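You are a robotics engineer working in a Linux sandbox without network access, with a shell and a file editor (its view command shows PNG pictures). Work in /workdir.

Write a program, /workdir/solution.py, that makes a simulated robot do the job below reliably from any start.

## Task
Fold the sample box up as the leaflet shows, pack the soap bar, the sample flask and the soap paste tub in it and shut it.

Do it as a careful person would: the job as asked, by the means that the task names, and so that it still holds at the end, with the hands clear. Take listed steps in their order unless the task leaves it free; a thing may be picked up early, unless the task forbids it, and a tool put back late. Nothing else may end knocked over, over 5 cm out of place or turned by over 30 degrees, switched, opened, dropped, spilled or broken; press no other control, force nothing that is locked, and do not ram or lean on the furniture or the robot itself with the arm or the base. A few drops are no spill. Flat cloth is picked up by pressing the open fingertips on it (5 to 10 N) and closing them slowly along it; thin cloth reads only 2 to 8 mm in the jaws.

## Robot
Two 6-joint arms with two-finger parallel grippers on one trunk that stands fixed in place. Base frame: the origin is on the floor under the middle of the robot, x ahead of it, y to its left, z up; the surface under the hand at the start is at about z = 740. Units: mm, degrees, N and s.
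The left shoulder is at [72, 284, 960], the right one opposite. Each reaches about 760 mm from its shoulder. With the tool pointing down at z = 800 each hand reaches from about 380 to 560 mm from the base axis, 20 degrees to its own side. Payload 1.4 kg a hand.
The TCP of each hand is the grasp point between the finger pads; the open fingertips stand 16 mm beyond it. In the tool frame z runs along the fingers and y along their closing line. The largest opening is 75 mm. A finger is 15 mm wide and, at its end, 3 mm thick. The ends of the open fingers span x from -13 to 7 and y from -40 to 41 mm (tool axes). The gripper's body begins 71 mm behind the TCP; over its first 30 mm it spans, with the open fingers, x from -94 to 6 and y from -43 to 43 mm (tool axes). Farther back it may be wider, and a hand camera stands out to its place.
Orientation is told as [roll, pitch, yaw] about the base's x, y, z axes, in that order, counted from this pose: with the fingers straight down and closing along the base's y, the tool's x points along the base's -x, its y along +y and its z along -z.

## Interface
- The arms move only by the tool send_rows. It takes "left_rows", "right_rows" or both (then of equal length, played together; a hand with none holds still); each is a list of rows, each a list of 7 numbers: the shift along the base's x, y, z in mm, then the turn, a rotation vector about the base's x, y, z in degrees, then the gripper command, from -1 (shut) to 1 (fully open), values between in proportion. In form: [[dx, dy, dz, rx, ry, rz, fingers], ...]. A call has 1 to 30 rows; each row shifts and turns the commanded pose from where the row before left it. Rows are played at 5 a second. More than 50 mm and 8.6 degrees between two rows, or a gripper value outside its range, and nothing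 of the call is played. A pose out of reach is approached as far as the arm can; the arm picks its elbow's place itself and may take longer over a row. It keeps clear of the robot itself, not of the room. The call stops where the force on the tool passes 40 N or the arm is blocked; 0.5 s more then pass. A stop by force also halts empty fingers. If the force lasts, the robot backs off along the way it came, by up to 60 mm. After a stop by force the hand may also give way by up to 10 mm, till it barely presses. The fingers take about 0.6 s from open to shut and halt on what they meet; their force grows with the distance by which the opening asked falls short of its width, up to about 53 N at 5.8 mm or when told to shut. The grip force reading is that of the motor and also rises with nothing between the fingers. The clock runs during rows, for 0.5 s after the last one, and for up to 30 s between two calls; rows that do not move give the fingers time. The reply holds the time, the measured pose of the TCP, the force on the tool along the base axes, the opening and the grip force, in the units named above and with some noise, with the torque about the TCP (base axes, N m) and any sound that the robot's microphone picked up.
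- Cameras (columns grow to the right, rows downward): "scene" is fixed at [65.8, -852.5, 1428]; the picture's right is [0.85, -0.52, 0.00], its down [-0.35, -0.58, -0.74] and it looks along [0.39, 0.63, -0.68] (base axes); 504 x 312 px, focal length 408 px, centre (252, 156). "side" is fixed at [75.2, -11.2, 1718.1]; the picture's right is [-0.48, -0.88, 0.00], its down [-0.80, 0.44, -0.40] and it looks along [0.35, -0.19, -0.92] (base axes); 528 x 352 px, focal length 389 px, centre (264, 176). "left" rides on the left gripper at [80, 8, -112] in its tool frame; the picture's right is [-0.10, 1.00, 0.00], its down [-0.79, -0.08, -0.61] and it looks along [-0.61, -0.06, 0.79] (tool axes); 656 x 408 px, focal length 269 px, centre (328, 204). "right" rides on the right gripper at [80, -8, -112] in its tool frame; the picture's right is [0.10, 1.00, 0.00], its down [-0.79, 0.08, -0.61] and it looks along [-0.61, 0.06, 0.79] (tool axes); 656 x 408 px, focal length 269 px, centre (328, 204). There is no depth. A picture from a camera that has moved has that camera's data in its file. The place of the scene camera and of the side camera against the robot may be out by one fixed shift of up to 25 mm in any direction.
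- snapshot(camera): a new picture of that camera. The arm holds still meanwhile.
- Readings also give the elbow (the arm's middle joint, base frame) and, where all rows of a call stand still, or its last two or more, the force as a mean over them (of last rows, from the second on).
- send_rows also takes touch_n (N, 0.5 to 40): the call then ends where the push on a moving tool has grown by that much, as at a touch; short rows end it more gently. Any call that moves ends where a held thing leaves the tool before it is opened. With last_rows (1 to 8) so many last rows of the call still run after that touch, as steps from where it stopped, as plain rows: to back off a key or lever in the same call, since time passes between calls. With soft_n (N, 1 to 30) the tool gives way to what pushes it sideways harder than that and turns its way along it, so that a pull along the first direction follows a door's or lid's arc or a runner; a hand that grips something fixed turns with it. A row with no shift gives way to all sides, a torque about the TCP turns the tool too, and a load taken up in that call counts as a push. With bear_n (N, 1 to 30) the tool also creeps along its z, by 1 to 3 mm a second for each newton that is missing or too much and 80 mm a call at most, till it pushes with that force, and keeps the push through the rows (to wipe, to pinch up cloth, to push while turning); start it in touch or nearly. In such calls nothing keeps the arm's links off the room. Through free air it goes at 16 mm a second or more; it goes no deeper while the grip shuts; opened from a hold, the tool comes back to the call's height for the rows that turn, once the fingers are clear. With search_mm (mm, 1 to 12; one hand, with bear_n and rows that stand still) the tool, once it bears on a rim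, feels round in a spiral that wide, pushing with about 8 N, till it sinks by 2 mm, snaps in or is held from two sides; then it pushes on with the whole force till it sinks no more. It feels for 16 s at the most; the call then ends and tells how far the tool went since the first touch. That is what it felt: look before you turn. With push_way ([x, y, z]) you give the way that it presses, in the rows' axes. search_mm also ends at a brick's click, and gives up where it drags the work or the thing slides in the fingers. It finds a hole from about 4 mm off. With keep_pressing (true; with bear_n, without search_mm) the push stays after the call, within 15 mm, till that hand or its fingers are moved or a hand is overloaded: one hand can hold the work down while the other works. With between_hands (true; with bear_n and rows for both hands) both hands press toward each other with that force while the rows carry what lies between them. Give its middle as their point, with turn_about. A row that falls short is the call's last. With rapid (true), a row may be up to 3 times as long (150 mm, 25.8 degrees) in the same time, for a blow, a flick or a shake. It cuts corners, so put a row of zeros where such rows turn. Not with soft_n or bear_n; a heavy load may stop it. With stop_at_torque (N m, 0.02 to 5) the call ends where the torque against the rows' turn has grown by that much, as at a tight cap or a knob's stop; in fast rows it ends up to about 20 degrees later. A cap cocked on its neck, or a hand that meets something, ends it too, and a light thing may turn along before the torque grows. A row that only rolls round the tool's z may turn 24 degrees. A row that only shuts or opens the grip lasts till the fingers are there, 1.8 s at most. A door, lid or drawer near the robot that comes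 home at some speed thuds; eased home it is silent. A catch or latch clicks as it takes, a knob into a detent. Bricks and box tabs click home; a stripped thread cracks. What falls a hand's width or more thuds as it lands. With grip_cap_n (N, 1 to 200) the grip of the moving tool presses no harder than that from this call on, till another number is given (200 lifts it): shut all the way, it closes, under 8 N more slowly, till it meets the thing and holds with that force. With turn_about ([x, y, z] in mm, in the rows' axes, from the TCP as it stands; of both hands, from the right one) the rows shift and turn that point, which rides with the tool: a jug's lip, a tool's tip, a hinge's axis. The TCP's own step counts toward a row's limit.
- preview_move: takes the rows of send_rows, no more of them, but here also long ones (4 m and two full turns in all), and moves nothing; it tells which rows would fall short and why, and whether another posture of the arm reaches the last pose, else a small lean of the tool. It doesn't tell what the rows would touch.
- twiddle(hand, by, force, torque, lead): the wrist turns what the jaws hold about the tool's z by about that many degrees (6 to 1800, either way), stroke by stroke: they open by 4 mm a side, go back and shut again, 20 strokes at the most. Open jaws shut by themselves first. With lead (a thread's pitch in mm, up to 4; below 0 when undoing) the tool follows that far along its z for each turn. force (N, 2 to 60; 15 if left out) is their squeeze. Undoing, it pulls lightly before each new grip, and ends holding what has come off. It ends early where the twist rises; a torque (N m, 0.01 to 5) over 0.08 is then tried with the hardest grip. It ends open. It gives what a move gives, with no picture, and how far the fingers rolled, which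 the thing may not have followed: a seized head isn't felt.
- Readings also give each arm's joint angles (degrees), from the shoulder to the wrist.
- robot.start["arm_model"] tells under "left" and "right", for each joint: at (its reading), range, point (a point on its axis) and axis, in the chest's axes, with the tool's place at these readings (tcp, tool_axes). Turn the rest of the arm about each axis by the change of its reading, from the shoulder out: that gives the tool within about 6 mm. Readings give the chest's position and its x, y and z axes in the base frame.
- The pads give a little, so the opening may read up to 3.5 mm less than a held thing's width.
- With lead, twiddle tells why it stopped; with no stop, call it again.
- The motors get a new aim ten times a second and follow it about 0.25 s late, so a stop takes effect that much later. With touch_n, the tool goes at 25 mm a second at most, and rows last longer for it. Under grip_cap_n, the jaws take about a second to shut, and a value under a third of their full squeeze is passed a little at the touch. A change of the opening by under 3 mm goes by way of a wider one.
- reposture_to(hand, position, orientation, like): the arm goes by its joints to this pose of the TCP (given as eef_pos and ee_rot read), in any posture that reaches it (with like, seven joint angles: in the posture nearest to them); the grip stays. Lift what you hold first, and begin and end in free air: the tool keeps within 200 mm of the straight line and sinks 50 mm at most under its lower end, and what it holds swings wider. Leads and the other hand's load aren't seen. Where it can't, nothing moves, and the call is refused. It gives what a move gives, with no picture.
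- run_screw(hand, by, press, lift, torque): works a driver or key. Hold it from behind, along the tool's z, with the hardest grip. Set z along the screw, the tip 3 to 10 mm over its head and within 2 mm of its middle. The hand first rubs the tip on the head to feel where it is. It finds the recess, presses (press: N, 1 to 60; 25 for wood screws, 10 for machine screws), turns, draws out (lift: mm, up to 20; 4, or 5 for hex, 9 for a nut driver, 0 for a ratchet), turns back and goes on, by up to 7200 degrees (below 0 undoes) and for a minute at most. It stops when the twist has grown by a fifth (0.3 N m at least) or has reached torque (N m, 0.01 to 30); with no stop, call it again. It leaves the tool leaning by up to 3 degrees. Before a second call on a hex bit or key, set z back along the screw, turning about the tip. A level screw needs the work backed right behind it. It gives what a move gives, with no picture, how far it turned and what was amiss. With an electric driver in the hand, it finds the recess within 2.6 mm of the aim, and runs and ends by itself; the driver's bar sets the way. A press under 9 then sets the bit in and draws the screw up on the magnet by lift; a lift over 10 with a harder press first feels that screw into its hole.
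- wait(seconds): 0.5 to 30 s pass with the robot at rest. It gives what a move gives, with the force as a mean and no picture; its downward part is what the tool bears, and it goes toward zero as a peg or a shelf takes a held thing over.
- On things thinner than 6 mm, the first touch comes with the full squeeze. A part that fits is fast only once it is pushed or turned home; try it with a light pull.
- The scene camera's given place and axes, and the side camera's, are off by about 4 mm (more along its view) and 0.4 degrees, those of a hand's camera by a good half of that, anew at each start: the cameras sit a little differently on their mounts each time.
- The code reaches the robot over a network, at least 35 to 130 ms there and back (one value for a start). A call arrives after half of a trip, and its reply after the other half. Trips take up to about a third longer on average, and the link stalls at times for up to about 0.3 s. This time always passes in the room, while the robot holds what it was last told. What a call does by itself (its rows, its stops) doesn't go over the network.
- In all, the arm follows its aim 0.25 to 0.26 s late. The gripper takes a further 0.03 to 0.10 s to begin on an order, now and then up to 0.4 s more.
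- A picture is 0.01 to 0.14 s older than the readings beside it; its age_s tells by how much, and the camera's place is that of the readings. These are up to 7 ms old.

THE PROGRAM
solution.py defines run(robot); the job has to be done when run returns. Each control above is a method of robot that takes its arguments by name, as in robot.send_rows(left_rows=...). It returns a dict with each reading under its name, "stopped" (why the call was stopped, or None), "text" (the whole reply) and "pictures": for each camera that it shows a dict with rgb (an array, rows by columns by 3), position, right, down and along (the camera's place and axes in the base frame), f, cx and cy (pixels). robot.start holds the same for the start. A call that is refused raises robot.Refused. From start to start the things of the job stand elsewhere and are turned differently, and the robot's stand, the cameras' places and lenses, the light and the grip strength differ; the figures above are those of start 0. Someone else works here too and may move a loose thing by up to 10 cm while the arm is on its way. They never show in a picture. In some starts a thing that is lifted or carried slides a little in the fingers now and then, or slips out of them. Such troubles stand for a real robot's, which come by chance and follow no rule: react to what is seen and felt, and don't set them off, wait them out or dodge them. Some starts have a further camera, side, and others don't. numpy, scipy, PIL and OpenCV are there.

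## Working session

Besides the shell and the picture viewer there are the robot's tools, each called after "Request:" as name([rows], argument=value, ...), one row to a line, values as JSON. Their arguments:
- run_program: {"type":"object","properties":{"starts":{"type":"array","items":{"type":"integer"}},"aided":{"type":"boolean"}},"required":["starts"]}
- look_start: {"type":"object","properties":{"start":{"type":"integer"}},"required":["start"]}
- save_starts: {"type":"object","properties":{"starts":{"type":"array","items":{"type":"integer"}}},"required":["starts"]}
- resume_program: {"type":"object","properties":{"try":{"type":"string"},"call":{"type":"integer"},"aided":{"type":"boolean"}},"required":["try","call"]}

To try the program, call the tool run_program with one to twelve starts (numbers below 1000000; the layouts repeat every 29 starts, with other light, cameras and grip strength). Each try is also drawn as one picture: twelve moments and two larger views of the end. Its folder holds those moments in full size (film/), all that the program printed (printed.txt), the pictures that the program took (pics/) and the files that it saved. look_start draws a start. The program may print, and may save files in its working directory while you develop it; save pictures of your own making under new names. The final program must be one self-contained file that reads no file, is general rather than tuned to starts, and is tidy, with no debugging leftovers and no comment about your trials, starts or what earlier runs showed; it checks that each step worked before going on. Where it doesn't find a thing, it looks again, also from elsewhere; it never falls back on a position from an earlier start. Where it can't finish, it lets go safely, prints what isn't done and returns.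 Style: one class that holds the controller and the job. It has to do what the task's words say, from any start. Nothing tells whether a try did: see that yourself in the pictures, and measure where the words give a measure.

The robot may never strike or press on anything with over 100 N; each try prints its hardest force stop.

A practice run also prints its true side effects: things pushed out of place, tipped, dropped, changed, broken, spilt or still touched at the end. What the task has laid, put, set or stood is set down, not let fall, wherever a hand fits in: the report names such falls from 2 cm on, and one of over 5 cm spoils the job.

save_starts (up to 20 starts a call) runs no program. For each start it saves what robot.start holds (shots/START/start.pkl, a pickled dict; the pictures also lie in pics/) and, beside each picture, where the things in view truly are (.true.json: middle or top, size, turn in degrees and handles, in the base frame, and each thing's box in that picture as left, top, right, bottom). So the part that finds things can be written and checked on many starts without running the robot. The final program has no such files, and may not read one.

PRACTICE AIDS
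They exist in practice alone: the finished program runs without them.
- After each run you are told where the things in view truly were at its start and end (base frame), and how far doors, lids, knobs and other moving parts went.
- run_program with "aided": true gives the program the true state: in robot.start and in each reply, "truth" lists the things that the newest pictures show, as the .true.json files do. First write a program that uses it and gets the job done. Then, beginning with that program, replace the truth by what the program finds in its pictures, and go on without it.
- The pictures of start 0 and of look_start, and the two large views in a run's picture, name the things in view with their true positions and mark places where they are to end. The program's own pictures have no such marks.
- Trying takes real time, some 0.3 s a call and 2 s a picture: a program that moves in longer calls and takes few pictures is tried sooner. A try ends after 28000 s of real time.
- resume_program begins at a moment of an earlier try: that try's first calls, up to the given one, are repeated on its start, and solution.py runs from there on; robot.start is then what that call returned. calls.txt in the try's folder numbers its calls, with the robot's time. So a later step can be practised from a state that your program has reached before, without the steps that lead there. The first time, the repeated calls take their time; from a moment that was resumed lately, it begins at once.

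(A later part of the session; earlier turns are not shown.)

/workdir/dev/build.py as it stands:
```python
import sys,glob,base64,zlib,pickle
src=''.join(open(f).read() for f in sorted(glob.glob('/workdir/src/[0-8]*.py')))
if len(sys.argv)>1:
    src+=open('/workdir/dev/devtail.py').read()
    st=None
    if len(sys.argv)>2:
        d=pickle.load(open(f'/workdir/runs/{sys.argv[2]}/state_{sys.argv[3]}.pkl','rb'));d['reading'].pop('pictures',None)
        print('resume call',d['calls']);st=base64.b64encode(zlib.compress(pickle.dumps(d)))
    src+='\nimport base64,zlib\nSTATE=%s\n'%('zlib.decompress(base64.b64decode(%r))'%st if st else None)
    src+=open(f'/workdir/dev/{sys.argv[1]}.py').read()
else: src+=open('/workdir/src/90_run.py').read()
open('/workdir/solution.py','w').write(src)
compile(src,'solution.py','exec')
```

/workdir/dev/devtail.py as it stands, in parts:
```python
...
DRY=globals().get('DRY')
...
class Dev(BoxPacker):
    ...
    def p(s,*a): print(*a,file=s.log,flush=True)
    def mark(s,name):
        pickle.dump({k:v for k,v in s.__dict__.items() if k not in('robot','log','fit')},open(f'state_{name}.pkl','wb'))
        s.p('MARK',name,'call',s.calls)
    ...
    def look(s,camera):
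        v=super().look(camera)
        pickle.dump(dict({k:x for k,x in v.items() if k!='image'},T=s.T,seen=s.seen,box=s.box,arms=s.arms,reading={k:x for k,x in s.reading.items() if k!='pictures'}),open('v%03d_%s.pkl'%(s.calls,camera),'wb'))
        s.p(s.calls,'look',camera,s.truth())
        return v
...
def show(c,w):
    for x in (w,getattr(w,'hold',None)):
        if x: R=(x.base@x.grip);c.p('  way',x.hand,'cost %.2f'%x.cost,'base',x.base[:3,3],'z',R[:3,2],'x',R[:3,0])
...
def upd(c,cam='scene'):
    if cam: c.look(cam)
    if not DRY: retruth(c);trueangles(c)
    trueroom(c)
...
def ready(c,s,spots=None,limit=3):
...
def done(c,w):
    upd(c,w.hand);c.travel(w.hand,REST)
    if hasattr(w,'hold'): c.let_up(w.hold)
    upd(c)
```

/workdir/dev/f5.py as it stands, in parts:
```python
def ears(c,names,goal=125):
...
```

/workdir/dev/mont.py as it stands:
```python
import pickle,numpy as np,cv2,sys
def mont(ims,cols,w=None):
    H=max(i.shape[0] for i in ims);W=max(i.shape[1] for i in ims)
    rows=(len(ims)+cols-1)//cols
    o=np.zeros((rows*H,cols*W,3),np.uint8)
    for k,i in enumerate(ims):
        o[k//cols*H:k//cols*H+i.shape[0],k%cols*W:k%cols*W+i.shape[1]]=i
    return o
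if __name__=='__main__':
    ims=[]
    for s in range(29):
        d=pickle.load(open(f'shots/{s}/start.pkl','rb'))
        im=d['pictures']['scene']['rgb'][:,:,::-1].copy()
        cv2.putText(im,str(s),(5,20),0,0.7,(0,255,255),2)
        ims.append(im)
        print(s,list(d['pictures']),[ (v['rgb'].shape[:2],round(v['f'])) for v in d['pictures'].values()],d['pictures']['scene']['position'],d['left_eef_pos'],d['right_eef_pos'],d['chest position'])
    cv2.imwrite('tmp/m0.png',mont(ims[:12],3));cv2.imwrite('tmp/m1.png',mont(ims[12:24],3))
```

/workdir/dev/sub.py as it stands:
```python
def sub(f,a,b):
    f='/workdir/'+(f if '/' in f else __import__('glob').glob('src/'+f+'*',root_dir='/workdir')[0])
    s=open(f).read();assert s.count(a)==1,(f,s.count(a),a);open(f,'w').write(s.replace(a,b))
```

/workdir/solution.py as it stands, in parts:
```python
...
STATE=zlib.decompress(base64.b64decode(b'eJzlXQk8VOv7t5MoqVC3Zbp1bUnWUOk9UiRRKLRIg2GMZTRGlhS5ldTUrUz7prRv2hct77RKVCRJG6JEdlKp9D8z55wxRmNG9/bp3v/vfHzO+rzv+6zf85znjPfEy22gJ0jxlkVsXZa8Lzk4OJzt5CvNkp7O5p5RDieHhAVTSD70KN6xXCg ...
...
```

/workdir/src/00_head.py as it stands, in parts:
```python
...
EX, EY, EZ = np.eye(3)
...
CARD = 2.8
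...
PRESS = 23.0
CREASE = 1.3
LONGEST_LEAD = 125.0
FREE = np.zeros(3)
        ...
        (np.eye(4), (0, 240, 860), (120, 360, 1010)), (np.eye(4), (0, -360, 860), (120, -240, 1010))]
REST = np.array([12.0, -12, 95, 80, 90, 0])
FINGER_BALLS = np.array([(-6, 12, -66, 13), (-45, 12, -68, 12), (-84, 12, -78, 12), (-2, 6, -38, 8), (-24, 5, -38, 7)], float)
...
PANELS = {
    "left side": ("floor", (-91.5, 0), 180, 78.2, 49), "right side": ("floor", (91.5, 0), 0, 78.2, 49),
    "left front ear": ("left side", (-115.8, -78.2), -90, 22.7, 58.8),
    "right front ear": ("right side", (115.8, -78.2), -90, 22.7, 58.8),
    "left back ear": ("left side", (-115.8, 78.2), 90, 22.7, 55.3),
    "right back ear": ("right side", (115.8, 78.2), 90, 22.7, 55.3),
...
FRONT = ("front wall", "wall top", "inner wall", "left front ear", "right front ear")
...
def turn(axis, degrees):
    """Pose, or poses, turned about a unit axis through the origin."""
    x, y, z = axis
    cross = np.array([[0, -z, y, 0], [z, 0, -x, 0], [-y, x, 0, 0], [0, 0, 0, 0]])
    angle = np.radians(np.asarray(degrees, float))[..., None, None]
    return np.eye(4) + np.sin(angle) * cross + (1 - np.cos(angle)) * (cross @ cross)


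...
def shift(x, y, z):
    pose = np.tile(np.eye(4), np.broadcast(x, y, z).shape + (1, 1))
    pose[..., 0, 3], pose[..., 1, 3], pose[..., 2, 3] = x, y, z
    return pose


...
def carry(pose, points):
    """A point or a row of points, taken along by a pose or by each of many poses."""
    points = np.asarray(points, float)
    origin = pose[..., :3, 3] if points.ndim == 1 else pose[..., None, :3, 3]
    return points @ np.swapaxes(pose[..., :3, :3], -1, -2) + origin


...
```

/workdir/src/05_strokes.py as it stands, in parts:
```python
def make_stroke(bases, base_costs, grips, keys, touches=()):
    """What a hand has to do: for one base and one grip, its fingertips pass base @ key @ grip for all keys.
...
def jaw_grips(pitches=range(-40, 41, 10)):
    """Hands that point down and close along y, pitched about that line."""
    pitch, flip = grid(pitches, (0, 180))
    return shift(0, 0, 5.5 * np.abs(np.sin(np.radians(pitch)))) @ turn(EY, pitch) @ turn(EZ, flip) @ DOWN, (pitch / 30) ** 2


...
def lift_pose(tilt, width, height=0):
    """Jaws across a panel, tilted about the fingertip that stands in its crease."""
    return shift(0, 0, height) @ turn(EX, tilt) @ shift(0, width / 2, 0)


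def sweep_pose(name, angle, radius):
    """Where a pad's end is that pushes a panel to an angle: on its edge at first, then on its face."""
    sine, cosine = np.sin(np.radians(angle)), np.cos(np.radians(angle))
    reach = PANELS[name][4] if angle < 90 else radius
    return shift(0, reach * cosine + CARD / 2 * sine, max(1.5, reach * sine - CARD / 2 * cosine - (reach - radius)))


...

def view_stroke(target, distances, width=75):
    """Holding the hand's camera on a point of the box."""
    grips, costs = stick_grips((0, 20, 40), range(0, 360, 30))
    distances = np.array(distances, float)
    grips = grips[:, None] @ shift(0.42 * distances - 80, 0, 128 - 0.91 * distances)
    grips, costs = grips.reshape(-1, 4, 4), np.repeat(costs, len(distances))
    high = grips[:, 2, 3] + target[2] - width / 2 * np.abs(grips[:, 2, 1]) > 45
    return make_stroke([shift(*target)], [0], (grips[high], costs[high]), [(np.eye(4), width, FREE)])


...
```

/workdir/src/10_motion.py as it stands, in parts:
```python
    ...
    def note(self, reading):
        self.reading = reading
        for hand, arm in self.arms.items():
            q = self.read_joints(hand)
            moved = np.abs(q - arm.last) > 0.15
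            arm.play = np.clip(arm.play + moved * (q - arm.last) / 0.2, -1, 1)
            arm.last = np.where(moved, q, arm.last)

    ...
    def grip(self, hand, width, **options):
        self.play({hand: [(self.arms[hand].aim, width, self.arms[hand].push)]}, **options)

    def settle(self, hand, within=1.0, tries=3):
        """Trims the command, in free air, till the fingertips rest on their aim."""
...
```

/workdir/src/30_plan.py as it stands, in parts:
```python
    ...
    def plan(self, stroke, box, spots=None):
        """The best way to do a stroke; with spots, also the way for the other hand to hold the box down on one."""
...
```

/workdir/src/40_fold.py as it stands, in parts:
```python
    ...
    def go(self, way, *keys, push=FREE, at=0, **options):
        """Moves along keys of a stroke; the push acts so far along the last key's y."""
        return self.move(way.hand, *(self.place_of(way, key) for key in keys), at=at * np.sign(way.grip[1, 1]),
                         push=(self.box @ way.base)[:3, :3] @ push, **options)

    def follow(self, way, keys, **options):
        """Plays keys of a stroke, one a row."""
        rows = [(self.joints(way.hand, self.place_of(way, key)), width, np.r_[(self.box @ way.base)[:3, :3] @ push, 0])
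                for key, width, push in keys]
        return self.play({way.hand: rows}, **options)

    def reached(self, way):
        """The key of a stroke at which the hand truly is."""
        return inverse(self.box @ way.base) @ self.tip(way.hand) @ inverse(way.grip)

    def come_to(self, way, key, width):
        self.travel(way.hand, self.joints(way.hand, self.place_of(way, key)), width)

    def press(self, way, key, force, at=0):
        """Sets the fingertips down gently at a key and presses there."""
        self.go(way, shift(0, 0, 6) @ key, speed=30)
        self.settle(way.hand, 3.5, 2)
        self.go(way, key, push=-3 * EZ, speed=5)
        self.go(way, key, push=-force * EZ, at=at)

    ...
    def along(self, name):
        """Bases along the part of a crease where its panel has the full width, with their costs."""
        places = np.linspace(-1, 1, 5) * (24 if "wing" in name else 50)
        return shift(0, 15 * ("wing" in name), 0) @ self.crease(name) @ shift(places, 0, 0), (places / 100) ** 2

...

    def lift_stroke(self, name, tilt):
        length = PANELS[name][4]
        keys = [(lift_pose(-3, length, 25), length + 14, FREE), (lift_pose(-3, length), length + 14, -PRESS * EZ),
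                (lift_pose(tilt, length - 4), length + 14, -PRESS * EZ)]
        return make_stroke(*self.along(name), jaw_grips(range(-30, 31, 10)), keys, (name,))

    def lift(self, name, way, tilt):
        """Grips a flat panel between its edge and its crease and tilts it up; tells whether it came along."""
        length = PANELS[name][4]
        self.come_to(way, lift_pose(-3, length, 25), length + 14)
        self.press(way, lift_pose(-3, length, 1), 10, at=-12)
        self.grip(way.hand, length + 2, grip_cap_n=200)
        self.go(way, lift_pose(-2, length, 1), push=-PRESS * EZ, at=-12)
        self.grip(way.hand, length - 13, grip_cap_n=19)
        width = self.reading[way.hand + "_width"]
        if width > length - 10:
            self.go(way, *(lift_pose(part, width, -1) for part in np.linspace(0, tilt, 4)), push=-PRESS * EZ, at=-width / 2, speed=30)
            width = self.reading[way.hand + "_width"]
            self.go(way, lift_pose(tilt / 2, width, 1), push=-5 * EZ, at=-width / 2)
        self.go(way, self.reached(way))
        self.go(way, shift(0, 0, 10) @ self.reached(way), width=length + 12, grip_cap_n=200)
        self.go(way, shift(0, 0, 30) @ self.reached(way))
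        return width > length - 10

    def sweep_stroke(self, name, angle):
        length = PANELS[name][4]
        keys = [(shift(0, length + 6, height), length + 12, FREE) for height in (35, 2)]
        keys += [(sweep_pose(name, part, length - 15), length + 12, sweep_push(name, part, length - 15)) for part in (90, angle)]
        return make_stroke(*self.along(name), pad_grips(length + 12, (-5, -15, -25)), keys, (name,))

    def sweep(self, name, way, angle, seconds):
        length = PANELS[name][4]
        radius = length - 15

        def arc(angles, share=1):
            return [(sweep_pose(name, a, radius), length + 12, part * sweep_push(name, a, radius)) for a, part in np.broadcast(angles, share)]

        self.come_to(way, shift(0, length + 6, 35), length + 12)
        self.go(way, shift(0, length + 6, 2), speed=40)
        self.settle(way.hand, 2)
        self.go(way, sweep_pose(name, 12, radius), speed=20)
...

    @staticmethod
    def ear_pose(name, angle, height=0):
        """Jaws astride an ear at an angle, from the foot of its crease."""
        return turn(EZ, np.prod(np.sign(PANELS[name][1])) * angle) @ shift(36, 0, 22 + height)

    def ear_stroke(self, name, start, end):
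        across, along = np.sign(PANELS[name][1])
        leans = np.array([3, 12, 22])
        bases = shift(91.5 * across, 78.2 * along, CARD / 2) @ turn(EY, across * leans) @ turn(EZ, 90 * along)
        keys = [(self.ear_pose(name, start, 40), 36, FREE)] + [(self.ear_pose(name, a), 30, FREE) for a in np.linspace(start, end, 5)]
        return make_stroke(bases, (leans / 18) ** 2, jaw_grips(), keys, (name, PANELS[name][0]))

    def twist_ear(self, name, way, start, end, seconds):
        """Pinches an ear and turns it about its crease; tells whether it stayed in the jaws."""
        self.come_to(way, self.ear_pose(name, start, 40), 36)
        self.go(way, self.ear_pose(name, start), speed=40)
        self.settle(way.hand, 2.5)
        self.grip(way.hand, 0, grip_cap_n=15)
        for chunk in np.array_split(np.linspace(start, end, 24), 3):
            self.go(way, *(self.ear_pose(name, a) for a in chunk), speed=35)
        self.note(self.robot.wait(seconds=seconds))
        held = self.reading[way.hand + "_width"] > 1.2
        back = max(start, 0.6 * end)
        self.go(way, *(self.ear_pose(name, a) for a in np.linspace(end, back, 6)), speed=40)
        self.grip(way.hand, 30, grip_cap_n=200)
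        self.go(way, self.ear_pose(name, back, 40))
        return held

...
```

```bash
cd /workdir && cat dev/sub.py && cp -r src dev/src_ctx3 && cat > /tmp/e.py <<'E'
exec(open('dev/sub.py').read())
s=open('src/40_fold.py').read()
a=s.index('    def lift_stroke');b=s.index('    def sweep_stroke')
s=s[:a]+'''    def lift_stroke(self, name, tilt):
        length = PANELS[name][4]
        keys = [(lift_pose(-3, length, 25), length + 14, FREE), (lift_pose(-3, length), length + 14, -PRESS * EZ),
                (lift_pose(45, length - 4), length + 4, -PRESS * EZ)]
        keys += [(turn(EX, part) @ shift(0, 0, length - 15), 0, -4 * EZ) for part in (0, tilt)]
        return make_stroke(*self.along(name), jaw_grips(range(-30, 31, 10)), keys, (name,))

    def lift(self, name, way):
        """Grips a flat panel between its edge and its crease and tilts it up; tells whether it came along."""
        length = PANELS[name][4]
        self.come_to(way, lift_pose(-3, length, 25), length + 14)
        self.press(way, lift_pose(-3, length, 1), 10, at=-12)
        self.grip(way.hand, length + 2, grip_cap_n=200)
        self.go(way, lift_pose(-2, length, 1), push=-PRESS * EZ, at=-12)
        self.grip(way.hand, length - 13, grip_cap_n=19)
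        width = self.reading[way.hand + "_width"]
        if width > length - 10:
            self.go(way, *(lift_pose(part, width, -1) for part in np.linspace(0, 45, 4)), push=-PRESS * EZ, at=-width / 2, speed=30)
            self.note(self.robot.wait(seconds=20))
            width = self.reading[way.hand + "_width"]
        self.grip(way.hand, width + 7, grip_cap_n=200)
        self.go(way, *(lift_pose(part, width + 7, 1) for part in (30, 15, 0)), push=-6 * EZ, at=-width / 2, speed=30)
        return width > length - 10

    def pinch_up(self, name, way, tilt, seconds):
        """Shuts the jaws on a panel that stands ajar, which sets it upright, and bends it over."""
        length = PANELS[name][4]
        widths = np.arange(length - 3, -1, -3.2)
        angles = np.arctan2(14, np.maximum(widths - 2, 0))
        keys = [(shift(0, length * np.cos(a) + 1.4 - w / 2, max(1, length * np.sin(a) - 14)), w, -5 * EZ) for w, a in zip(widths, angles)]
        for i in range(0, len(keys), 4):
            self.follow(way, keys[i:i + 4], grip_cap_n=35)
        self.grip(way.hand, 0)
        for chunk in np.array_split(np.linspace(0, tilt, 8), 2):
            self.go(way, *(turn(EX, part) @ shift(0, 0, length - 14) for part in chunk), push=-4 * EZ, speed=30)
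        self.note(self.robot.wait(seconds=seconds))
        self.go(way, *(turn(EX, part) @ shift(0, 0, length - 14) for part in np.linspace(tilt, 0, 5)), speed=40)
        self.grip(way.hand, 30, grip_cap_n=200)
        self.go(way, shift(0, 0, length + 20))

'''+s[b:]
open('src/40_fold.py','w').write(s)
E
python3 /tmp/e.py; cat dev/f3.py; cat > dev/h1.py <<'E'
def run(robot):
    c=Dev(robot,STATE);upd(c)
    for n in ('left side','right side'):
        w=ready(c,c.lift_stroke(n,52),None,9);ok=c.lift(n,w);c.p('=lift',ok);c.pinch_up(n,w,52,20);done(c,w)
    c.mark('sides')
E
python3 dev/build.py h1 031_start18 cal; python3 dev/dry.py 18; grep -E "way|=to" tmp/dry/log.txt
```

```text
def sub(f,a,b):
    f='/workdir/'+(f if '/' in f else __import__('glob').glob('src/'+f+'*',root_dir='/workdir')[0])
    s=open(f).read();assert s.count(a)==1,(f,s.count(a),a);open(f,'w').write(s.replace(a,b))
def run(robot):
    c=Dev(robot,STATE)
    for n,tilt in (('left side',30),('right side',45)):
        for i in range(3):
            w=c.plan(c.lift_stroke(n,tilt),c.box);show(c,w)
            ok=c.lift(n,w,tilt);upd(c,w.hand)
            if ok: break
        c.travel(w.hand,REST)
        w=c.plan(c.sweep_stroke(n,140),c.box,c.flat_spots(n));show(c,w)
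        c.hold_down(w.hold);c.sweep(n,w,140,10);upd(c,w.hand);c.travel(w.hand,REST);c.let_up(w.hold);upd(c)
        if DRY: c.angles[n]=85
    c.mark('sides')
    for n,a in (('left front ear',140),('right front ear',150),('left back ear',160),('right back ear',150)):
        w=c.plan(c.ear_stroke(n),c.box,c.flat_spots(n));show(c,w)
        c.hold_down(w.hold);c.fold_ear(n,w,a,5);upd(c,w.hand);c.travel(w.hand,REST);c.let_up(w.hold);upd(c)
    c.mark('ears')
resume call 34
dry ok 1s
  way left cost 0.35 base [-91.5  25.    1.4] z [-0.  -0.2 -1. ] x [ 0.   1.  -0.2]
  way left cost 0.53 base [91.5 25.   1.4] z [ 0.  0. -1.] x [-0.  1.  0.]
```

Request:
resume_program(try="031_start18", call=34, aided=true)

```text
start 18: the program ran to its end; ended at 259 s after 51 calls; force stops 0; side effects: none; picture: runs/046_start18/film.png
truly, at the start (base frame, mm): sample box middle [424.0, 93.0, 741.0], turned 34.0 degrees; soap bar middle [553.0, -139.0, 751.0], turned -49.0 degrees; sample box inside top [423.0, 94.0, 743.0], turned 34.0 degrees; sample flask middle [683.0, -185.0, 750.0], turned 19.0 degrees; soap paste tub middle [652.0, -53.0, 750.0], turned 60.0 degrees; sample box left back ear middle [269.0, 117.0, 741.0], turned to 0.0 degrees (shut 90.0, open 0.0); sample box back wall middle [365.0, 181.0, 741.0], turned to -0.0 degrees (shut 90.0, open 0.0); sample box left side middle [328.0, 29.0, 741.0], turned to 0.0 degrees (shut 90.0, open 0.0); sample box left lid wing middle [220.0, 209.0, 741.0], turned to 0.0 degrees (shut 90.0, open 0.0); sample box left front ear middle [388.0, -61.0, 741.0], turned to -0.0 degrees (shut 90.0, open 0.0); sample box lid middle [309.0, 265.0, 741.0], turned to 0.0 degrees (shut 90.0, open 0.0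); sample box front wall middle [483.0, 5.0, 741.0], turned to -0.0 degrees (shut 90.0, open 0.0); sample box right back ear middle [462.0, 245.0, 741.0], turned to 0.0 degrees (shut 90.0, open 0.0); sample box right side middle [521.0, 157.0, 741.0], turned to 0.0 degrees (shut 90.0, open 0.0); sample box wall top middle [499.0, -19.0, 741.0], turned to -0.0 degrees (shut 90.0, open 0.0); sample box right lid wing middle [396.0, 327.0, 741.0], turned to 0.0 degrees (shut 90.0, open 0.0)
truly, at the end (base frame, mm): sample box middle [422.0, 89.0, 742.0], turned 34.0 degrees; soap bar middle [553.0, -139.0, 751.0], turned -49.0 degrees; sample box inside top [421.0, 91.0, 743.0], turned 34.0 degrees; sample flask middle [683.0, -185.0, 750.0], turned 19.0 degrees; soap paste tub middle [652.0, -53.0, 750.0], turned 60.0 degrees; sample box lid middle [307.0, 262.0, 741.0], turned to 0.1 degrees (shut 90.0, open 0.0); sample box left back ear middle [284.0, 124.0, 766.0], turned to -0.9 degrees (shut 90.0, open 0.0); sample box right back ear middle [442.0, 230.0, 766.0], turned to -1.0 degrees (shut 90.0, open 0.0); sample box left lid wing middle [217.0, 205.0, 742.0], turned to 0.5 degrees (shut 90.0, open 0.0); sample box back wall middle [363.0, 178.0, 742.0], turned to -0.1 degrees (shut 90.0, open 0.0); sample box lid flap middle [253.0, 342.0, 742.0], turned to 0.0 degrees (shut 90.0, open 0.0); sample box right lid wing middle [393.0, 323.0, 742.0], turned to 0.2 degrees (shut 90.0, open 0.0); sample box left side middle [343.0, 37.0, 766.0], turned to 83.1 degrees (shut 90.0, open 0.0); sample box right side middle [500.0, 142.0, 766.0], turned to 83.9 degrees (shut 90.0, open 0.0); box folding leaflet middle [584.0, 322.0, 873.0], turned -45.0 degrees; sample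 box left front ear middle [403.0, -53.0, 766.0], turned to -0.9 degrees (shut 90.0, open 0.0)
truly, parts that move: sample box left back ear turns from 90 (shut) to 0 (open) degrees: 0 at the start, -9 to 0.2 on the way, -0.9 at the end; sample box back wall turns from 90 (shut) to 0 (open) degrees: -0 at the start, -0.1 to 0.3 on the way, -0.1 at the end; sample box left side turns from 90 (shut) to 0 (open) degrees: 0 at the start, 0 to 140.3 on the way, 83.1 at the end; sample box left lid wing turns from 90 (shut) to 0 (open) degrees: 0 at the start, 0 to 0.5 on the way, 0.5 at the end; sample box left front ear turns from 90 (shut) to 0 (open) degrees: -0 at the start, -8.7 to -0 on the way, -0.9 at the end; sample box lid turns from 90 (shut) to 0 (open) degrees: 0 at the start, -0.2 to 0.2 on the way, 0.1 at the end; sample box front wall turns from 90 (shut) to 0 (open) degrees: -0 at the start, -0 to 0.2 on the way, -0 at the end; sample box right back ear turns from 90 (shut) to 0 (open) degrees: 0 at the start, -9.8 to 0.2 on the way, -1 at the end
```

```bash
cd /workdir && dev/k
```

```text
43 110.6 L aim[-108 25 18] e[-0.2 4. -3.8] F[-4 2 24] w44.6 g16 Ls=47
45 132.2 L aim[-108 25 18] e[-1.8 4.1 -2.3] F[-2 0 22] w50.0 g0 Ls=24 box(423 92 741 y34 t0)
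46 135.4 L aim[-117 25 3] e[-5.1 4.3 0.3] F[0 -3 5] w51.5 g0 Ls=21
=lift True
47 136.8 L aim[-120 25 7] e[-1.5 3.5 -0.5] F[1 -2 1] w36.6 g3 Ls=25 box(422 92 741 y34 t0)
48 138.4 L aim[-122 25 15] e[-0.5 3.2 -1.5] F[1 1 -1] w24.8 g3 Ls=34 box(423 92 742 y34 t0)
49 139.8 L aim[-114 25 30] e[-0.8 2.5 -3.6] F[-1 0 -1] w12.2 g11 Ls=54 box(425 94 742 y35 t0)
50 141.1 L aim[-92 25 37] e[0.1 3.1 -0.4] F[-2 3 0] w2.0 g44 Ls=88 box(425 94 742 y34 t1)
52 143.9 L aim[-78 25 35] e[0.6 2.4 -0.8] F[-3 3 4] w1.7 g34 Ls=111 box(426 93 741 y34 t0)
53 146.1 L aim[-63 25 24] e[1.3 0.9 0.5] F[-5 4 5] w2.1 g35 Lbe=-3 Lfe=-3 Ls=139 box(427 93 741 y34 t0)
55 169.6 L aim[-92 25 37] e[-4.4 3.3 -0.2] F[1 -3 0] w2.2 g34 Lbe=-1 Lfe=-1 Ls=91 box(421 89 741 y33 t0)
56 170.6 L aim[-92 25 37] e[-0.7 -0.5 -0.7] F[1 -5 -2] w30.1 g0 Ls=84 box(422 91 742 y34 t0)
65 184.1 L aim[116 25 1] e[-1.3 -1.1 -2.5] F[1 -1 13] w52.2 g8 Rs=1 box(423 91 741 y34 t0)
67 191.1 L aim[116 25 2] e[-1.9 -0.4 -5.2] F[2 1 19] w52.2 g16 Rs=2
68 194.5 L aim[110 25 19] e[-4.5 -0.2 -9.] F[2 -1 22] w45.4 g16 Rs=47
70 215.9 L aim[110 25 19] e[-2.5 -0.6 -6.5] F[0 0 23] w50.8 g0 Rs=25
71 218.9 L aim[117 25 2] e[3.4 -0. 0.1] F[-4 5 5] w51.9 g0 Rs=23
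=lift True
72 220.3 L aim[120 25 6] e[-0.5 -0.5 -1.1] F[-2 4 4] w37.5 g5 Ls=83 Rs=27 box(424 92 741 y34 t0)
73 221.8 L aim[122 25 14] e[-1.8 -0.8 -0.6] F[3 -3 2] w24.8 g9 Rs=37 box(423 91 741 y33 t0)
74 223.2 L aim[114 25 29] e[-3. 0.2 -3.2] F[5 -4 1] w11.8 g12 Rs=58 box(420 91 741 y33 t0)
75 224.9 L aim[92 25 36] e[0.5 0. -4.] F[4 -3 1] w2.4 g34 Rs=89 box(423 93 741 y33 t0)
77 227.7 L aim[78 25 34] e[-1.6 1.4 -3.7] F[3 -3 2] w2.3 g34 Rs=111 box(419 89 742 y34 t0)
78 230.0 L aim[64 25 23] e[-4. 0.7 -2.5] F[0 2 7] w2.1 g35 Rbe=-3 Rfe=-3 Rs=139 box(417 88 741 y34 t0)
80 253.6 L aim[91 25 36] e[-0.1 0.3 2.3] F[-4 6 0] w2.2 g34 Rbe=-1 Rfe=-1 Rs=88 box(422 90 744 y34 t2)
81 254.6 L aim[91 25 36] e[-1.3 0.1 3.] F[-3 3 1] w30.6 g0 Rs=84 box(422 89 742 y34 t0)
MARK sides call 85
```

```bash
cd /workdir
cat dev/s5.py dev/lib.py dev/f5.py; nproc
```

```text
exec(open('/workdir/dev/lib.py').read())
from multiprocessing import Pool
def f(k):
    c=offline(k);c.angles.update({n:(78 if 'side' in n else 71 if 'ear' in n else 0) for n in PANELS})
    P=list(c.box_places());P=P[::len(P)//40+1];out=[]
    spots=c.flat_spots('front wall');t=time.time()
    for s,sp in ((c.raise_stroke(),spots[spots[:,1]<80]),(c.roll_stroke(),spots[spots[:,1]<80]),(c.roll_stroke(),spots),(c.roll_stroke(),None)):
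        W=[c.plan(s,b,sp) for b in P];ok=[(w.cost,i) for i,w in enumerate(W) if w]
        out.append('%2d/%d %s'%(len(ok),len(P),'%.1f %s %s'%(min(ok)[0],W[min(ok)[1]].hand[0],gap(np.eye(4),inverse(c.table)@P[min(ok)[1]])[[0,1,5]].round().astype(int)) if ok else ''))
    return '%d %d '%(k,TB[k][2])+' | '.join(out)+' %.0fs'%(time.time()-t)
with Pool(2) as p:
    for l in p.imap(f,[18,0,3,4,8,19,28,6,20,2,26,27]): print(l)
import sys,pickle,glob,time,os;sys.path.insert(0,'/workdir/dev')
exec(compile(''.join(open(f).read() for f in sorted(glob.glob('/workdir/src/[0-8]*.py'))),'src','exec'))
open('/workdir/src','r') if 0 else None
from mont import mont
np.set_printoptions(precision=1, suppress=True, linewidth=200)
TR=pickle.load(open('/workdir/dev/true.pkl','rb'))
def startviews(k):
    st=pickle.load(open(f'/workdir/shots/{k}/start.pkl','rb'))
    return st,{n:dict(v,image=v['rgb'].astype(np.float32),pose=frame(np.c_[v["right"],v["down"],v["along"]],v["position"])) for n,v in st['pictures'].items()}
exec(open('/workdir/dev/devtail.py').read())
TB=pickle.load(open('/workdir/dev/tables.pkl','rb'))
def offline(k):
    st=pickle.load(open(f'/workdir/shots/{k}/start.pkl','rb'))
    c=BoxPacker(SimpleNamespace(start=st));c.T=dict(TR[k][3]);c.T.pop('box folding leaflet',0);trueroom(c);setroom(c,TB[k]);c.box=on_table(*TR[k][:3])
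    for a in c.arms.values(): a.aim=REST
    return c
def ears(c,names,goal=125):
    for n in names:
        start=0
        for i in range(3):
            for end in (goal,105,85,65,50):
                w=c.plan(c.ear_stroke(n,start,end),c.box,c.flat_spots(n))
                if w: break
            if not w: c.p('=no way',n);break
            show(c,w);c.p('=',n,start,end)
            c.hold_down(w.hold);c.twist_ear(n,w,start,end,5);upd(c,w.hand);c.travel(w.hand,REST);c.let_up(w.hold);upd(c)
            if DRY: c.angles[n]=.58*end
            start=.62*end
            if end==goal: break
def run(robot):
    c=Dev(robot,STATE)
    ears(c,('left front ear','right front ear','right back ear'))
    def mv(tg,n='right side'):
        w=c.plan(c.carry_stroke(n,c.box,tg),c.box);show(c,w);c.carry_box(w,tg);upd(c,w.hand);c.p('=moved',gap(tg,c.box));c.travel(w.hand,REST);upd(c)
    mv(c.table@shift(-285,-20,0))
    ears(c,('left back ear',))
    mv(c.table@shift(-315,30,0))
    c.mark('ears')
2
```

```bash
cd /workdir && cat > /tmp/e.py <<'E'
exec(open('dev/sub.py').read())
sub('40','''        self.grip(way.hand, 0, grip_cap_n=15)
        for chunk in np.array_split(np.linspace(start, end, 24), 3):
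            self.go(way, *(self.ear_pose(name, a) for a in chunk), speed=35)''','''        self.grip(way.hand, 0, grip_cap_n=25)
        self.go(way, push=-self.down * EZ)
        for chunk in np.array_split(np.linspace(start, end, 24), 3):
            self.go(way, *(self.ear_pose(name, a) for a in chunk), speed=35, push=-self.down * EZ)''')
sub('40','for a in np.linspace(end, back, 6)), speed=40)','for a in np.linspace(end, back, 6)), speed=40, push=-self.down * EZ)\n        self.go(way)')
E
python3 /tmp/e.py; cat > dev/h2.py <<'E'
def run(robot):
    c=Dev(robot,STATE);upd(c)
    for n,c.down in (('left front ear',4),('right front ear',7),('right back ear',10),('left back ear',7)):
        start=0
        for i in range(3):
            for end in (125,105,85,65,50):
                w=c.plan(c.ear_stroke(n,start,end),c.box)
                if w: break
            if not w or end<start+25: end=125;w=ready(c,c.ear_stroke(n,start,end),None,5)
            show(c,w);c.p('=',n,start,end)
            c.twist_ear(n,w,start,end,10);done(c,w)
            if DRY: c.angles[n]=.58*end
            start=c.angles[n]
            if end==125: break
    c.mark('ears')
E
python3 dev/build.py h2 046_start18 sides; python3 dev/dry.py 18; grep -E "way|=" tmp/dry/log.txt | grep -v aim
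```

```text
resume call 85
dry ok 2s
  way right cost 0.07 base [-91.5 -78.2   1.4] z [ 0.1  0.  -1. ] x [-0.  1. -0.]
= left front ear 0 125
  way left cost 1.56 base [ 91.5 -78.2   1.4] z [-0.  -0.5 -0.9] x [-0.   0.9 -0.5]
= right front ear 0 50
=to 4 [-315.  -35.  -12.]
=moved [0. 0. 0. 0. 0. 0.]
  way right cost 2.72 base [ 91.5 -78.2   1.4] z [-0.   0.6 -0.8] x [-0.  -0.8 -0.6]
  way right cost 2.72 base [ 91.5 -78.2   1.4] z [-0.   0.6 -0.8] x [-0.  -0.8 -0.6]
= right front ear 28.999999999999996 125
  way left cost 0.03 base [91.5 78.2  1.4] z [-0.1  0.  -1. ] x [ 0.  1. -0.]
= right back ear 0 125
  way left cost 2.54 base [-91.5  78.2   1.4] z [ 0.1  0.  -1. ] x [0. 1. 0.]
= left back ear 0 105
  way left cost 0.07 base [-91.5  78.2   1.4] z [ 0.1  0.  -1. ] x [-0. -1. -0.]
= left back ear 60.9 125
```

Request:
resume_program(try="046_start18", call=85, aided=true)

```text
start 18: the program ran to its end; ended at 497 s after 109 calls; force stops 0; side effects: none; picture: runs/047_start18/film.png
truly, at the start (base frame, mm): sample box middle [424.0, 93.0, 741.0], turned 34.0 degrees; soap bar middle [553.0, -139.0, 751.0], turned -49.0 degrees; sample box inside top [423.0, 94.0, 743.0], turned 34.0 degrees; sample flask middle [683.0, -185.0, 750.0], turned 19.0 degrees; soap paste tub middle [652.0, -53.0, 750.0], turned 60.0 degrees; sample box left back ear middle [269.0, 117.0, 741.0], turned to 0.0 degrees (shut 90.0, open 0.0); sample box back wall middle [365.0, 181.0, 741.0], turned to -0.0 degrees (shut 90.0, open 0.0); sample box left side middle [328.0, 29.0, 741.0], turned to 0.0 degrees (shut 90.0, open 0.0); sample box left lid wing middle [220.0, 209.0, 741.0], turned to 0.0 degrees (shut 90.0, open 0.0); sample box left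 front ear middle [388.0, -61.0, 741.0], turned to -0.0 degrees (shut 90.0, open 0.0); sample box lid middle [309.0, 265.0, 741.0], turned to 0.0 degrees (shut 90.0, open 0.0); sample box front wall middle [483.0, 5.0, 741.0], turned to -0.0 degrees (shut 90.0, open 0.0); sample box right back ear middle [462.0, 245.0, 741.0], turned to 0.0 degrees (shut 90.0, open 0.0); sample box right side middle [521.0, 157.0, 741.0], turned to 0.0 degrees (shut 90.0, open 0.0); sample box wall top middle [499.0, -19.0, 741.0], turned to -0.0 degrees (shut 90.0, open 0.0); sample box right lid wing middle [396.0, 327.0, 741.0], turned to 0.0 degrees (shut 90.0, open 0.0)
truly, at the end (base frame, mm): sample box middle [380.0, 67.0, 741.0], turned 28.0 degrees; soap bar middle [553.0, -139.0, 751.0], turned -49.0 degrees; sample box inside top [379.0, 69.0, 743.0], turned 28.0 degrees; sample flask middle [683.0, -185.0, 750.0], turned 19.0 degrees; soap paste tub middle [652.0, -53.0, 750.0], turned 60.0 degrees; sample box right back ear middle [400.0, 176.0, 769.0], turned to 72.5 degrees (shut 90.0, open 0.0); sample box lid middle [283.0, 251.0, 742.0], turned to -0.1 degrees (shut 90.0, open 0.0); sample box left back ear middle [280.0, 112.0, 769.0], turned to 74.2 degrees (shut 90.0, open 0.0); sample box right lid wing middle [376.0, 303.0, 742.0], turned to 0.1 degrees (shut 90.0, open 0.0); sample box back wall middle [330.0, 161.0, 742.0], turned to 0.0 degrees (shut 90.0, open 0.0); sample box lid flap middle [239.0, 336.0, 741.0], turned to 0.0 degrees (shut 90.0, open 0.0); sample box left lid wing middle [188.0, 205.0, 742.0], turned to 0.5 degrees (shut 90.0, open 0.0); sample box right side middle [463.0, 111.0, 766.0], turned to 84.0 degrees (shut 90.0, open 0.0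); sample box left side middle [296.0, 24.0, 766.0], turned to 84.1 degrees (shut 90.0, open 0.0); sample box left front ear middle [361.0, -40.0, 769.0], turned to 73.6 degrees (shut 90.0, open 0.0); box folding leaflet middle [584.0, 322.0, 873.0], turned -45.0 degrees
truly, parts that move: sample box left back ear turns from 90 (shut) to 0 (open) degrees: 0 at the start, -9 to 126.9 on the way, 74.2 at the end; sample box back wall turns from 90 (shut) to 0 (open) degrees: -0 at the start, -0.7 to 0.6 on the way, 0 at the end; sample box left side turns from 90 (shut) to 0 (open) degrees: 0 at the start, 0 to 140.3 on the way, 84.1 at the end; sample box left lid wing turns from 90 (shut) to 0 (open) degrees: 0 at the start, 0 to 0.5 on the way, 0.5 at the end; sample box left front ear turns from 90 (shut) to 0 (open) degrees: -0 at the start, -8.7 to 124.9 on the way, 73.6 at the end; sample box lid turns from 90 (shut) to 0 (open) degrees: 0 at the start, -0.2 to 0.3 on the way, -0.1 at the end; sample box front wall turns from 90 (shut) to 0 (open) degrees: -0 at the start, -0 to 0.6 on the way, 0.4 at the end; sample box right back ear turns from 90 (shut) to 0 (open) degrees: 0 at the start, -9.8 to 123 on the way, 72.5 at the end
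```

```bash
cd /workdir && dev/k | cut -c1-140
```

```text
= left front ear 0 125
91 269.5 R aim[-93 -114 23] e[0.5 -0.3 0.6] F[0 1 0] w2.8 g25 Lfe=-0 Ls=87 box(422 90 742 y34 t0)
93 272.7 R aim[-70 -107 25] e[-0.6 -0.1 -0.2] F[-5 0 4] w2.8 g24 Lfe=37 box(422 89 742 y34 t0)
94 275.4 R aim[-57 -84 25] e[0.1 0.2 -0.2] F[-5 -1 4] w2.8 g24 Lfe=80
95 278.0 R aim[-63 -58 25] e[1. 0.8 -0.7] F[8 2 4] w2.8 g24 Lfe=124
97 291.4 R aim[-58 -88 25] e[0.9 -0.1 0.6] F[7 0 3] w2.8 g24 Lfe=75 box(421 89 742 y34 t0)
99 293.2 R aim[-58 -88 25] e[1.6 -0.2 1.2] F[7 0 0] w30.4 g0 Lfe=74 Ls=84
= right front ear 0 50
108 308.9 L aim[93 -114 26] e[-0.1 -1. 1.9] F[-2 4 1] w2.4 g24 Rfe=0 Rs=87 box(422 89 742 y34 t0)
110 311.3 L aim[83 -113 27] e[0.7 -0.5 -0.7] F[-4 4 8] w2.4 g23 Rfe=14 Rs=88
111 312.7 L aim[73 -109 27] e[0.9 -1.2 -0.7] F[-5 5 8] w2.4 g24 Rfe=32
112 314.1 L aim[65 -101 28] e[1.8 -2.4 -0.6] F[-5 4 7] w2.4 g24 Rfe=49
114 326.4 L aim[75 -109 27] e[-0.6 -0. -0.7] F[4 -5 5] w2.4 g24 Rfe=31
115 327.4 L aim[75 -109 27] e[0.7 -0.5 1.6] F[0 0 -2] w2.4 g24 Rfe=30
116 328.4 L aim[75 -109 27] e[0.7 -0.6 1.8] F[0 -2 -1] w30.4 g0 Rfe=27 Rs=84
=to 4 [-315. -35. -12.]
=moved [-0.9 -2.7 0. 0. 0. 0.2]
= right front ear 27.4 125
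133 358.5 R aim[76 -110 28] e[-1. 0.8 -6.1] F[1 0 4] w2.6 g24 Rfe=28 Rs=86 box(384 74 742 y33 t0)
134 359.5 R aim[76 -110 28] e[-1.9 0.6 -8.] F[2 -1 9] w2.6 g24
135 361.5 R aim[63 -98 28] e[-8.5 1.9 -7.7] F[4 0 4] w2.6 g24 Rfe=54 box(378 75 742 y31 t0)
136 363.8 R aim[57 -78 29] e[-10.3 2.3 -7.8] F[-4 -2 4] w2.6 g24 Rfe=88 Rs=85
137 366.0 R aim[63 -58 28] e[-9.8 2.4 -7.4] F[-6 -2 7] w2.6 g24 Rfe=122 box(378 76 741 y31 t0)
139 379.4 R aim[58 -88 29] e[-10.3 1.3 -8.8] F[-6 0 8] w2.6 g24 Rfe=73 box(378 75 742 y31 t0)
140 380.4 R aim[58 -88 29] e[-8.9 1. -7.3] F[-5 0 1] w2.6 g24 Rfe=72 box(379 75 742 y31 t0)
141 381.9 R aim[58 -88 29] e[-8.6 1.5 -6.6] F[0 1 0] w30.1 g0 Rs=84 box(379 76 742 y31 t0)
= right back ear 0 125
148 394.4 L aim[93 114 23] e[-2. 0.4 -1.3] F[1 2 2] w2.5 g24 Rbe=0 Rs=86 box(378 74 742 y31 t0)
149 395.6 L aim[93 114 23] e[-2.5 0.2 -2.8] F[0 1 10] w2.5 g24 Rs=87 box(378 74 741 y31 t0)
150 398.0 L aim[70 107 25] e[-1.9 0.6 -2.5] F[-4 4 9] w2.5 g24 Rbe=37 Rs=86
151 400.6 L aim[57 84 25] e[-4.2 1.1 -3.7] F[0 -2 9] w2.5 g24 Rbe=80 Rs=89
152 403.3 L aim[63 58 25] e[-5.1 1.2 -3.3] F[2 -3 6] w2.5 g24 Rbe=121
154 416.7 L aim[58 88 25] e[-3.6 -1.1 -2.7] F[-2 3 7] w2.6 g24 Rbe=76 Rs=87 box(378 74 742 y31 t0)
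155 417.9 L aim[58 88 25] e[-4.1 0. -0.6] F[-2 3 0] w2.6 g24 Rbe=75
156 418.9 L aim[58 88 25] e[-3.8 -0.5 -0.4] F[-2 1 0] w30.5 g0 Rbe=73 Rs=84 box(378 74 741 y31 t0)
= left back ear 0 50
165 432.9 L aim[-93 114 23] e[1.3 0.3 1.3] F[2 0 0] w2.3 g25 Lbe=-0 Ls=87 box(380 75 742 y31 t0)
167 435.4 L aim[-83 113 24] e[0.7 -0.8 0.5] F[1 -1 0] w2.3 g24 Lbe=13 box(381 72 742 y30 t0)
168 436.8 L aim[-73 109 24] e[0.4 0.1 -0.6] F[1 -4 4] w2.3 g24 Lbe=29 box(380 69 742 y29 t1)
169 438.2 L aim[-65 101 25] e[1. 0.1 -0.7] F[2 -1 6] w2.3 g24 Lbe=46 box(380 69 742 y29 t0)
171 450.4 L aim[-75 109 24] e[2.1 -1.1 -0.2] F[0 3 5] w2.3 g24 Lbe=28 box(380 69 742 y28 t0)
172 451.4 L aim[-75 109 24] e[2.3 -0.6 0.5] F[0 3 0] w2.3 g24 Lbe=27
173 452.4 L aim[-75 109 24] e[2.2 -1. 0.7] F[-1 3 0] w30.2 g0 Lbe=25 Ls=84 box(380 69 741 y28 t0)
= left back ear 25.4 125
178 stop right hand out of reach, approached as far as the arm can: row 17 (row 17: the arm would meet the other arm; short by 9.0 mm and 1.
182 468.2 R aim[-77 111 24] e[4. 3.1 1.8] F[-3 -3 1] w2.2 g24 Lbe=26 Ls=86 box(384 70 742 y28 t0)
183 469.2 R aim[-77 111 24] e[3.6 3. -0.2] F[-3 -1 7] w2.2 g24 box(384 69 741 y29 t0)
184 471.3 R aim[-63 98 25] e[5.8 1.2 -0.2] F[-4 -3 7] w2.2 g24 Lbe=56
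185 473.6 R aim[-57 78 25] e[7.8 -1.5 -1.3] F[7 4 5] w2.2 g24 Lbe=91 Ls=88
186 475.9 R aim[-63 58 25] e[6.8 -4. -0.8] F[5 2 6] w2.2 g25 Lbe=125
188 489.3 R aim[-58 88 25] e[7.4 -0.4 -1.3] F[-5 -4 6] w2.2 g24 Lbe=76 box(384 69 742 y29 t0)
189 490.3 R aim[-58 88 25] e[5.6 0.2 0.] F[-4 -4 1] w2.2 g24 Lbe=75 box(383 68 742 y28 t0)
190 491.3 R aim[-58 88 25] e[1.4 0.7 0.3] F[-2 -2 1] w30.6 g0 Lbe=74 Ls=84 box(380 67 741 y28 t0)
MARK ears call 194
```

```bash
cd /workdir
cat > /tmp/e.py <<'E'
exec(open('dev/sub.py').read())
s=open('src/40_fold.py').read().replace('self.down','5')
a=s.index('    def lift_stroke');b=s.index('    @staticmethod\n    def ear_pose')
s=s[:a]+'''    def lift_stroke(self, name, tilt, least=0):
        length = SPANS.get(name, PANELS[name][4])
        keys = [(lift_pose(-3, length, 25), length + 14, FREE), (lift_pose(-3, length), length + 14, -PRESS * EZ),
                (lift_pose(45, length - 4), length + 4, -PRESS * EZ)]
        keys += [(turn(EX, part) @ pinch_pose(length, least), least, -4 * EZ) for part in (0, tilt)]
        return make_stroke(*self.along(name), jaw_grips(range(-30, 31, 10)), keys, FRONT[:3] if name in FRONT else (name,))

    def lift(self, name, way):
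        """Grips a flat panel between its edge and its crease and tilts it up; tells whether it came along."""
        length = SPANS.get(name, PANELS[name][4])
        self.come_to(way, lift_pose(-3, length, 60 if name in SPANS else 25), length + 14)
        self.press(way, lift_pose(-3, length, 1), 10, at=-12)
        self.grip(way.hand, length + 2, grip_cap_n=200)
        self.go(way, lift_pose(-2, length, 1), push=-PRESS * EZ, at=-12)
        self.grip(way.hand, length - 13, grip_cap_n=19)
        width = self.reading[way.hand + "_width"]
        if width > length - 10:
            self.go(way, *(lift_pose(part, width, -1) for part in np.linspace(0, 45, 4)), push=-PRESS * EZ, at=-width / 2, speed=30)
            self.note(self.robot.wait(seconds=20))
            width = self.reading[way.hand + "_width"]
        self.grip(way.hand, width + 7, grip_cap_n=200)
        self.go(way, *(lift_pose(part, width + 7, 1) for part in (30, 15, 0)), push=-6 * EZ, at=-width / 2, speed=30)
        return width > length - 10

    def pinch_up(self, name, way, tilt, least=0):
        """Shuts the jaws on a panel that stands ajar, which sets it upright, and bends it over."""
        length = SPANS.get(name, PANELS[name][4])
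        keys = [(pinch_pose(length, width), width, -5 * EZ) for width in np.arange(least, length - 2, 3.2)[::-1]]
        for i in range(0, len(keys), 5):
            self.follow(way, keys[i:i + 5], grip_cap_n=35)
        for chunk in np.array_split(np.linspace(0, tilt, 8), 2):
            self.go(way, *(turn(EX, chunk) @ keys[-1][0]), push=-4 * EZ, speed=30)
        self.note(self.robot.wait(seconds=20))
        self.go(way, *(turn(EX, np.linspace(tilt, 0, 5)) @ keys[-1][0]), push=-2 * EZ, speed=40)
        self.go(way, shift(0, -least, 0) @ keys[-1][0], width=30 + 2 * least, grip_cap_n=200)
        self.go(way, shift(0, -least, 35 + 2 * least) @ keys[-1][0])

'''+s[b:]
open('src/40_fold.py','w').write(s)
sub('40','(24 if "wing" in name else 50)','(24 if "wing" in name or name in FRONT else 50)')
s=open('src/05_strokes.py').read()
a=s.index('def sweep_pose');b=s.index('def view_stroke')
open('src/05_strokes.py','w').write(s[:a]+'''def pinch_pose(length, width):
    """Upright jaws that hold a panel between a pad on its edge and a fingertip on its face."""
    angle = np.arctan2(BITE, max(width - 2, 0))
    return shift(0, length * np.cos(angle) + (CARD - max(width, CARD)) / 2, max(1, length * np.sin(angle) - BITE))


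'''+s[b:])
sub('00','CREASE = 1.3\n','BITE = 14.0\nSPANS = {"front wall": 57.0}\n')
E
python3 /tmp/e.py; cat > src/45_front.py <<'E'
    @staticmethod
    def roll_key(part):
        """A key with the inner fingertip on the inner wall, part of the way over the ears."""
        wall, roll = np.interp(part, (0, 1), (55, 90)), np.interp(part, (0, 1), (70, 140))
        _, y, z = carry(turn(EX, wall) @ shift(0, 56, 0) @ turn(EX, roll), (0, 37, -1.4))
        return shift(0, y + 25, z), 50, np.multiply((0, -2, -7), min(1, 1.3 * part))

    def roll_front(self, way):
        self.go(way, shift(0, 0, 15) @ self.roll_key(0)[0], width=50)
        self.settle(way.hand, 2)
        self.look(way.hand)
        for chunk in np.array_split(np.linspace(0, 1, 24), 6):
            self.follow(way, [self.roll_key(part) for part in chunk])
        self.look(way.hand)
        for chunk in np.array_split(np.arange(47, 1, -3.2), 4):
            self.follow(way, [(shift(0, -3.4 + 0.1 * width, 20 + 0.15 * width), width, -7 * EZ) for width in chunk], grip_cap_n=25)
        self.look(way.hand)
        self.go(way, shift(0, -3.4, 8), push=-25 * EZ, speed=10)
        self.grip(way.hand, 0, grip_cap_n=200)
        self.go(way, self.reached(way))
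        self.grip(way.hand, 14)
        self.grip(way.hand, 30)
        self.look(way.hand)
        self.go(way, shift(0, 0, 85))

E
cat > dev/h3.py <<'E'
def run(robot):
    c=Dev(robot,STATE);upd(c)
    if c.angles['inner wall']<20:
        n='inner wall';w=ready(c,c.lift_stroke(n,55),None,2);c.lift(n,w);c.pinch_up(n,w,55);done(c,w);c.mark('hooked')
    if c.angles['front wall']<20:
        n='front wall';c.w=w=ready(c,c.lift_stroke(n,40,14),None,3);c.lift(n,w);c.pinch_up(n,w,40,14);upd(c);c.mark('raised')
    c.roll_front(c.w);done(c,c.w)
    c.mark('front')
E
sed -i 's/REST = np.array(\[12.0,/REST = np.array([-10.0,/' src/00_head.py
python3 dev/build.py h3 047_start18 ears; python3 dev/dry.py 18; grep -E "way|=" tmp/dry/log.txt | grep -v aim
```

```text
resume call 194
dry ok 1s
  way right cost 1.74 base [  -0.  -137.4    1.8] z [ 0.3 -0.  -0.9] x [-0.9 -0.  -0.3]
  way left cost 1.28 base [-12.  -81.5   1.4] z [ 0.  0. -1.] x [-1.  0.  0.]
```

Request:
resume_program(try="047_start18", call=194, aided=true)

```text
refused: call: 1 to 193 in that try
```

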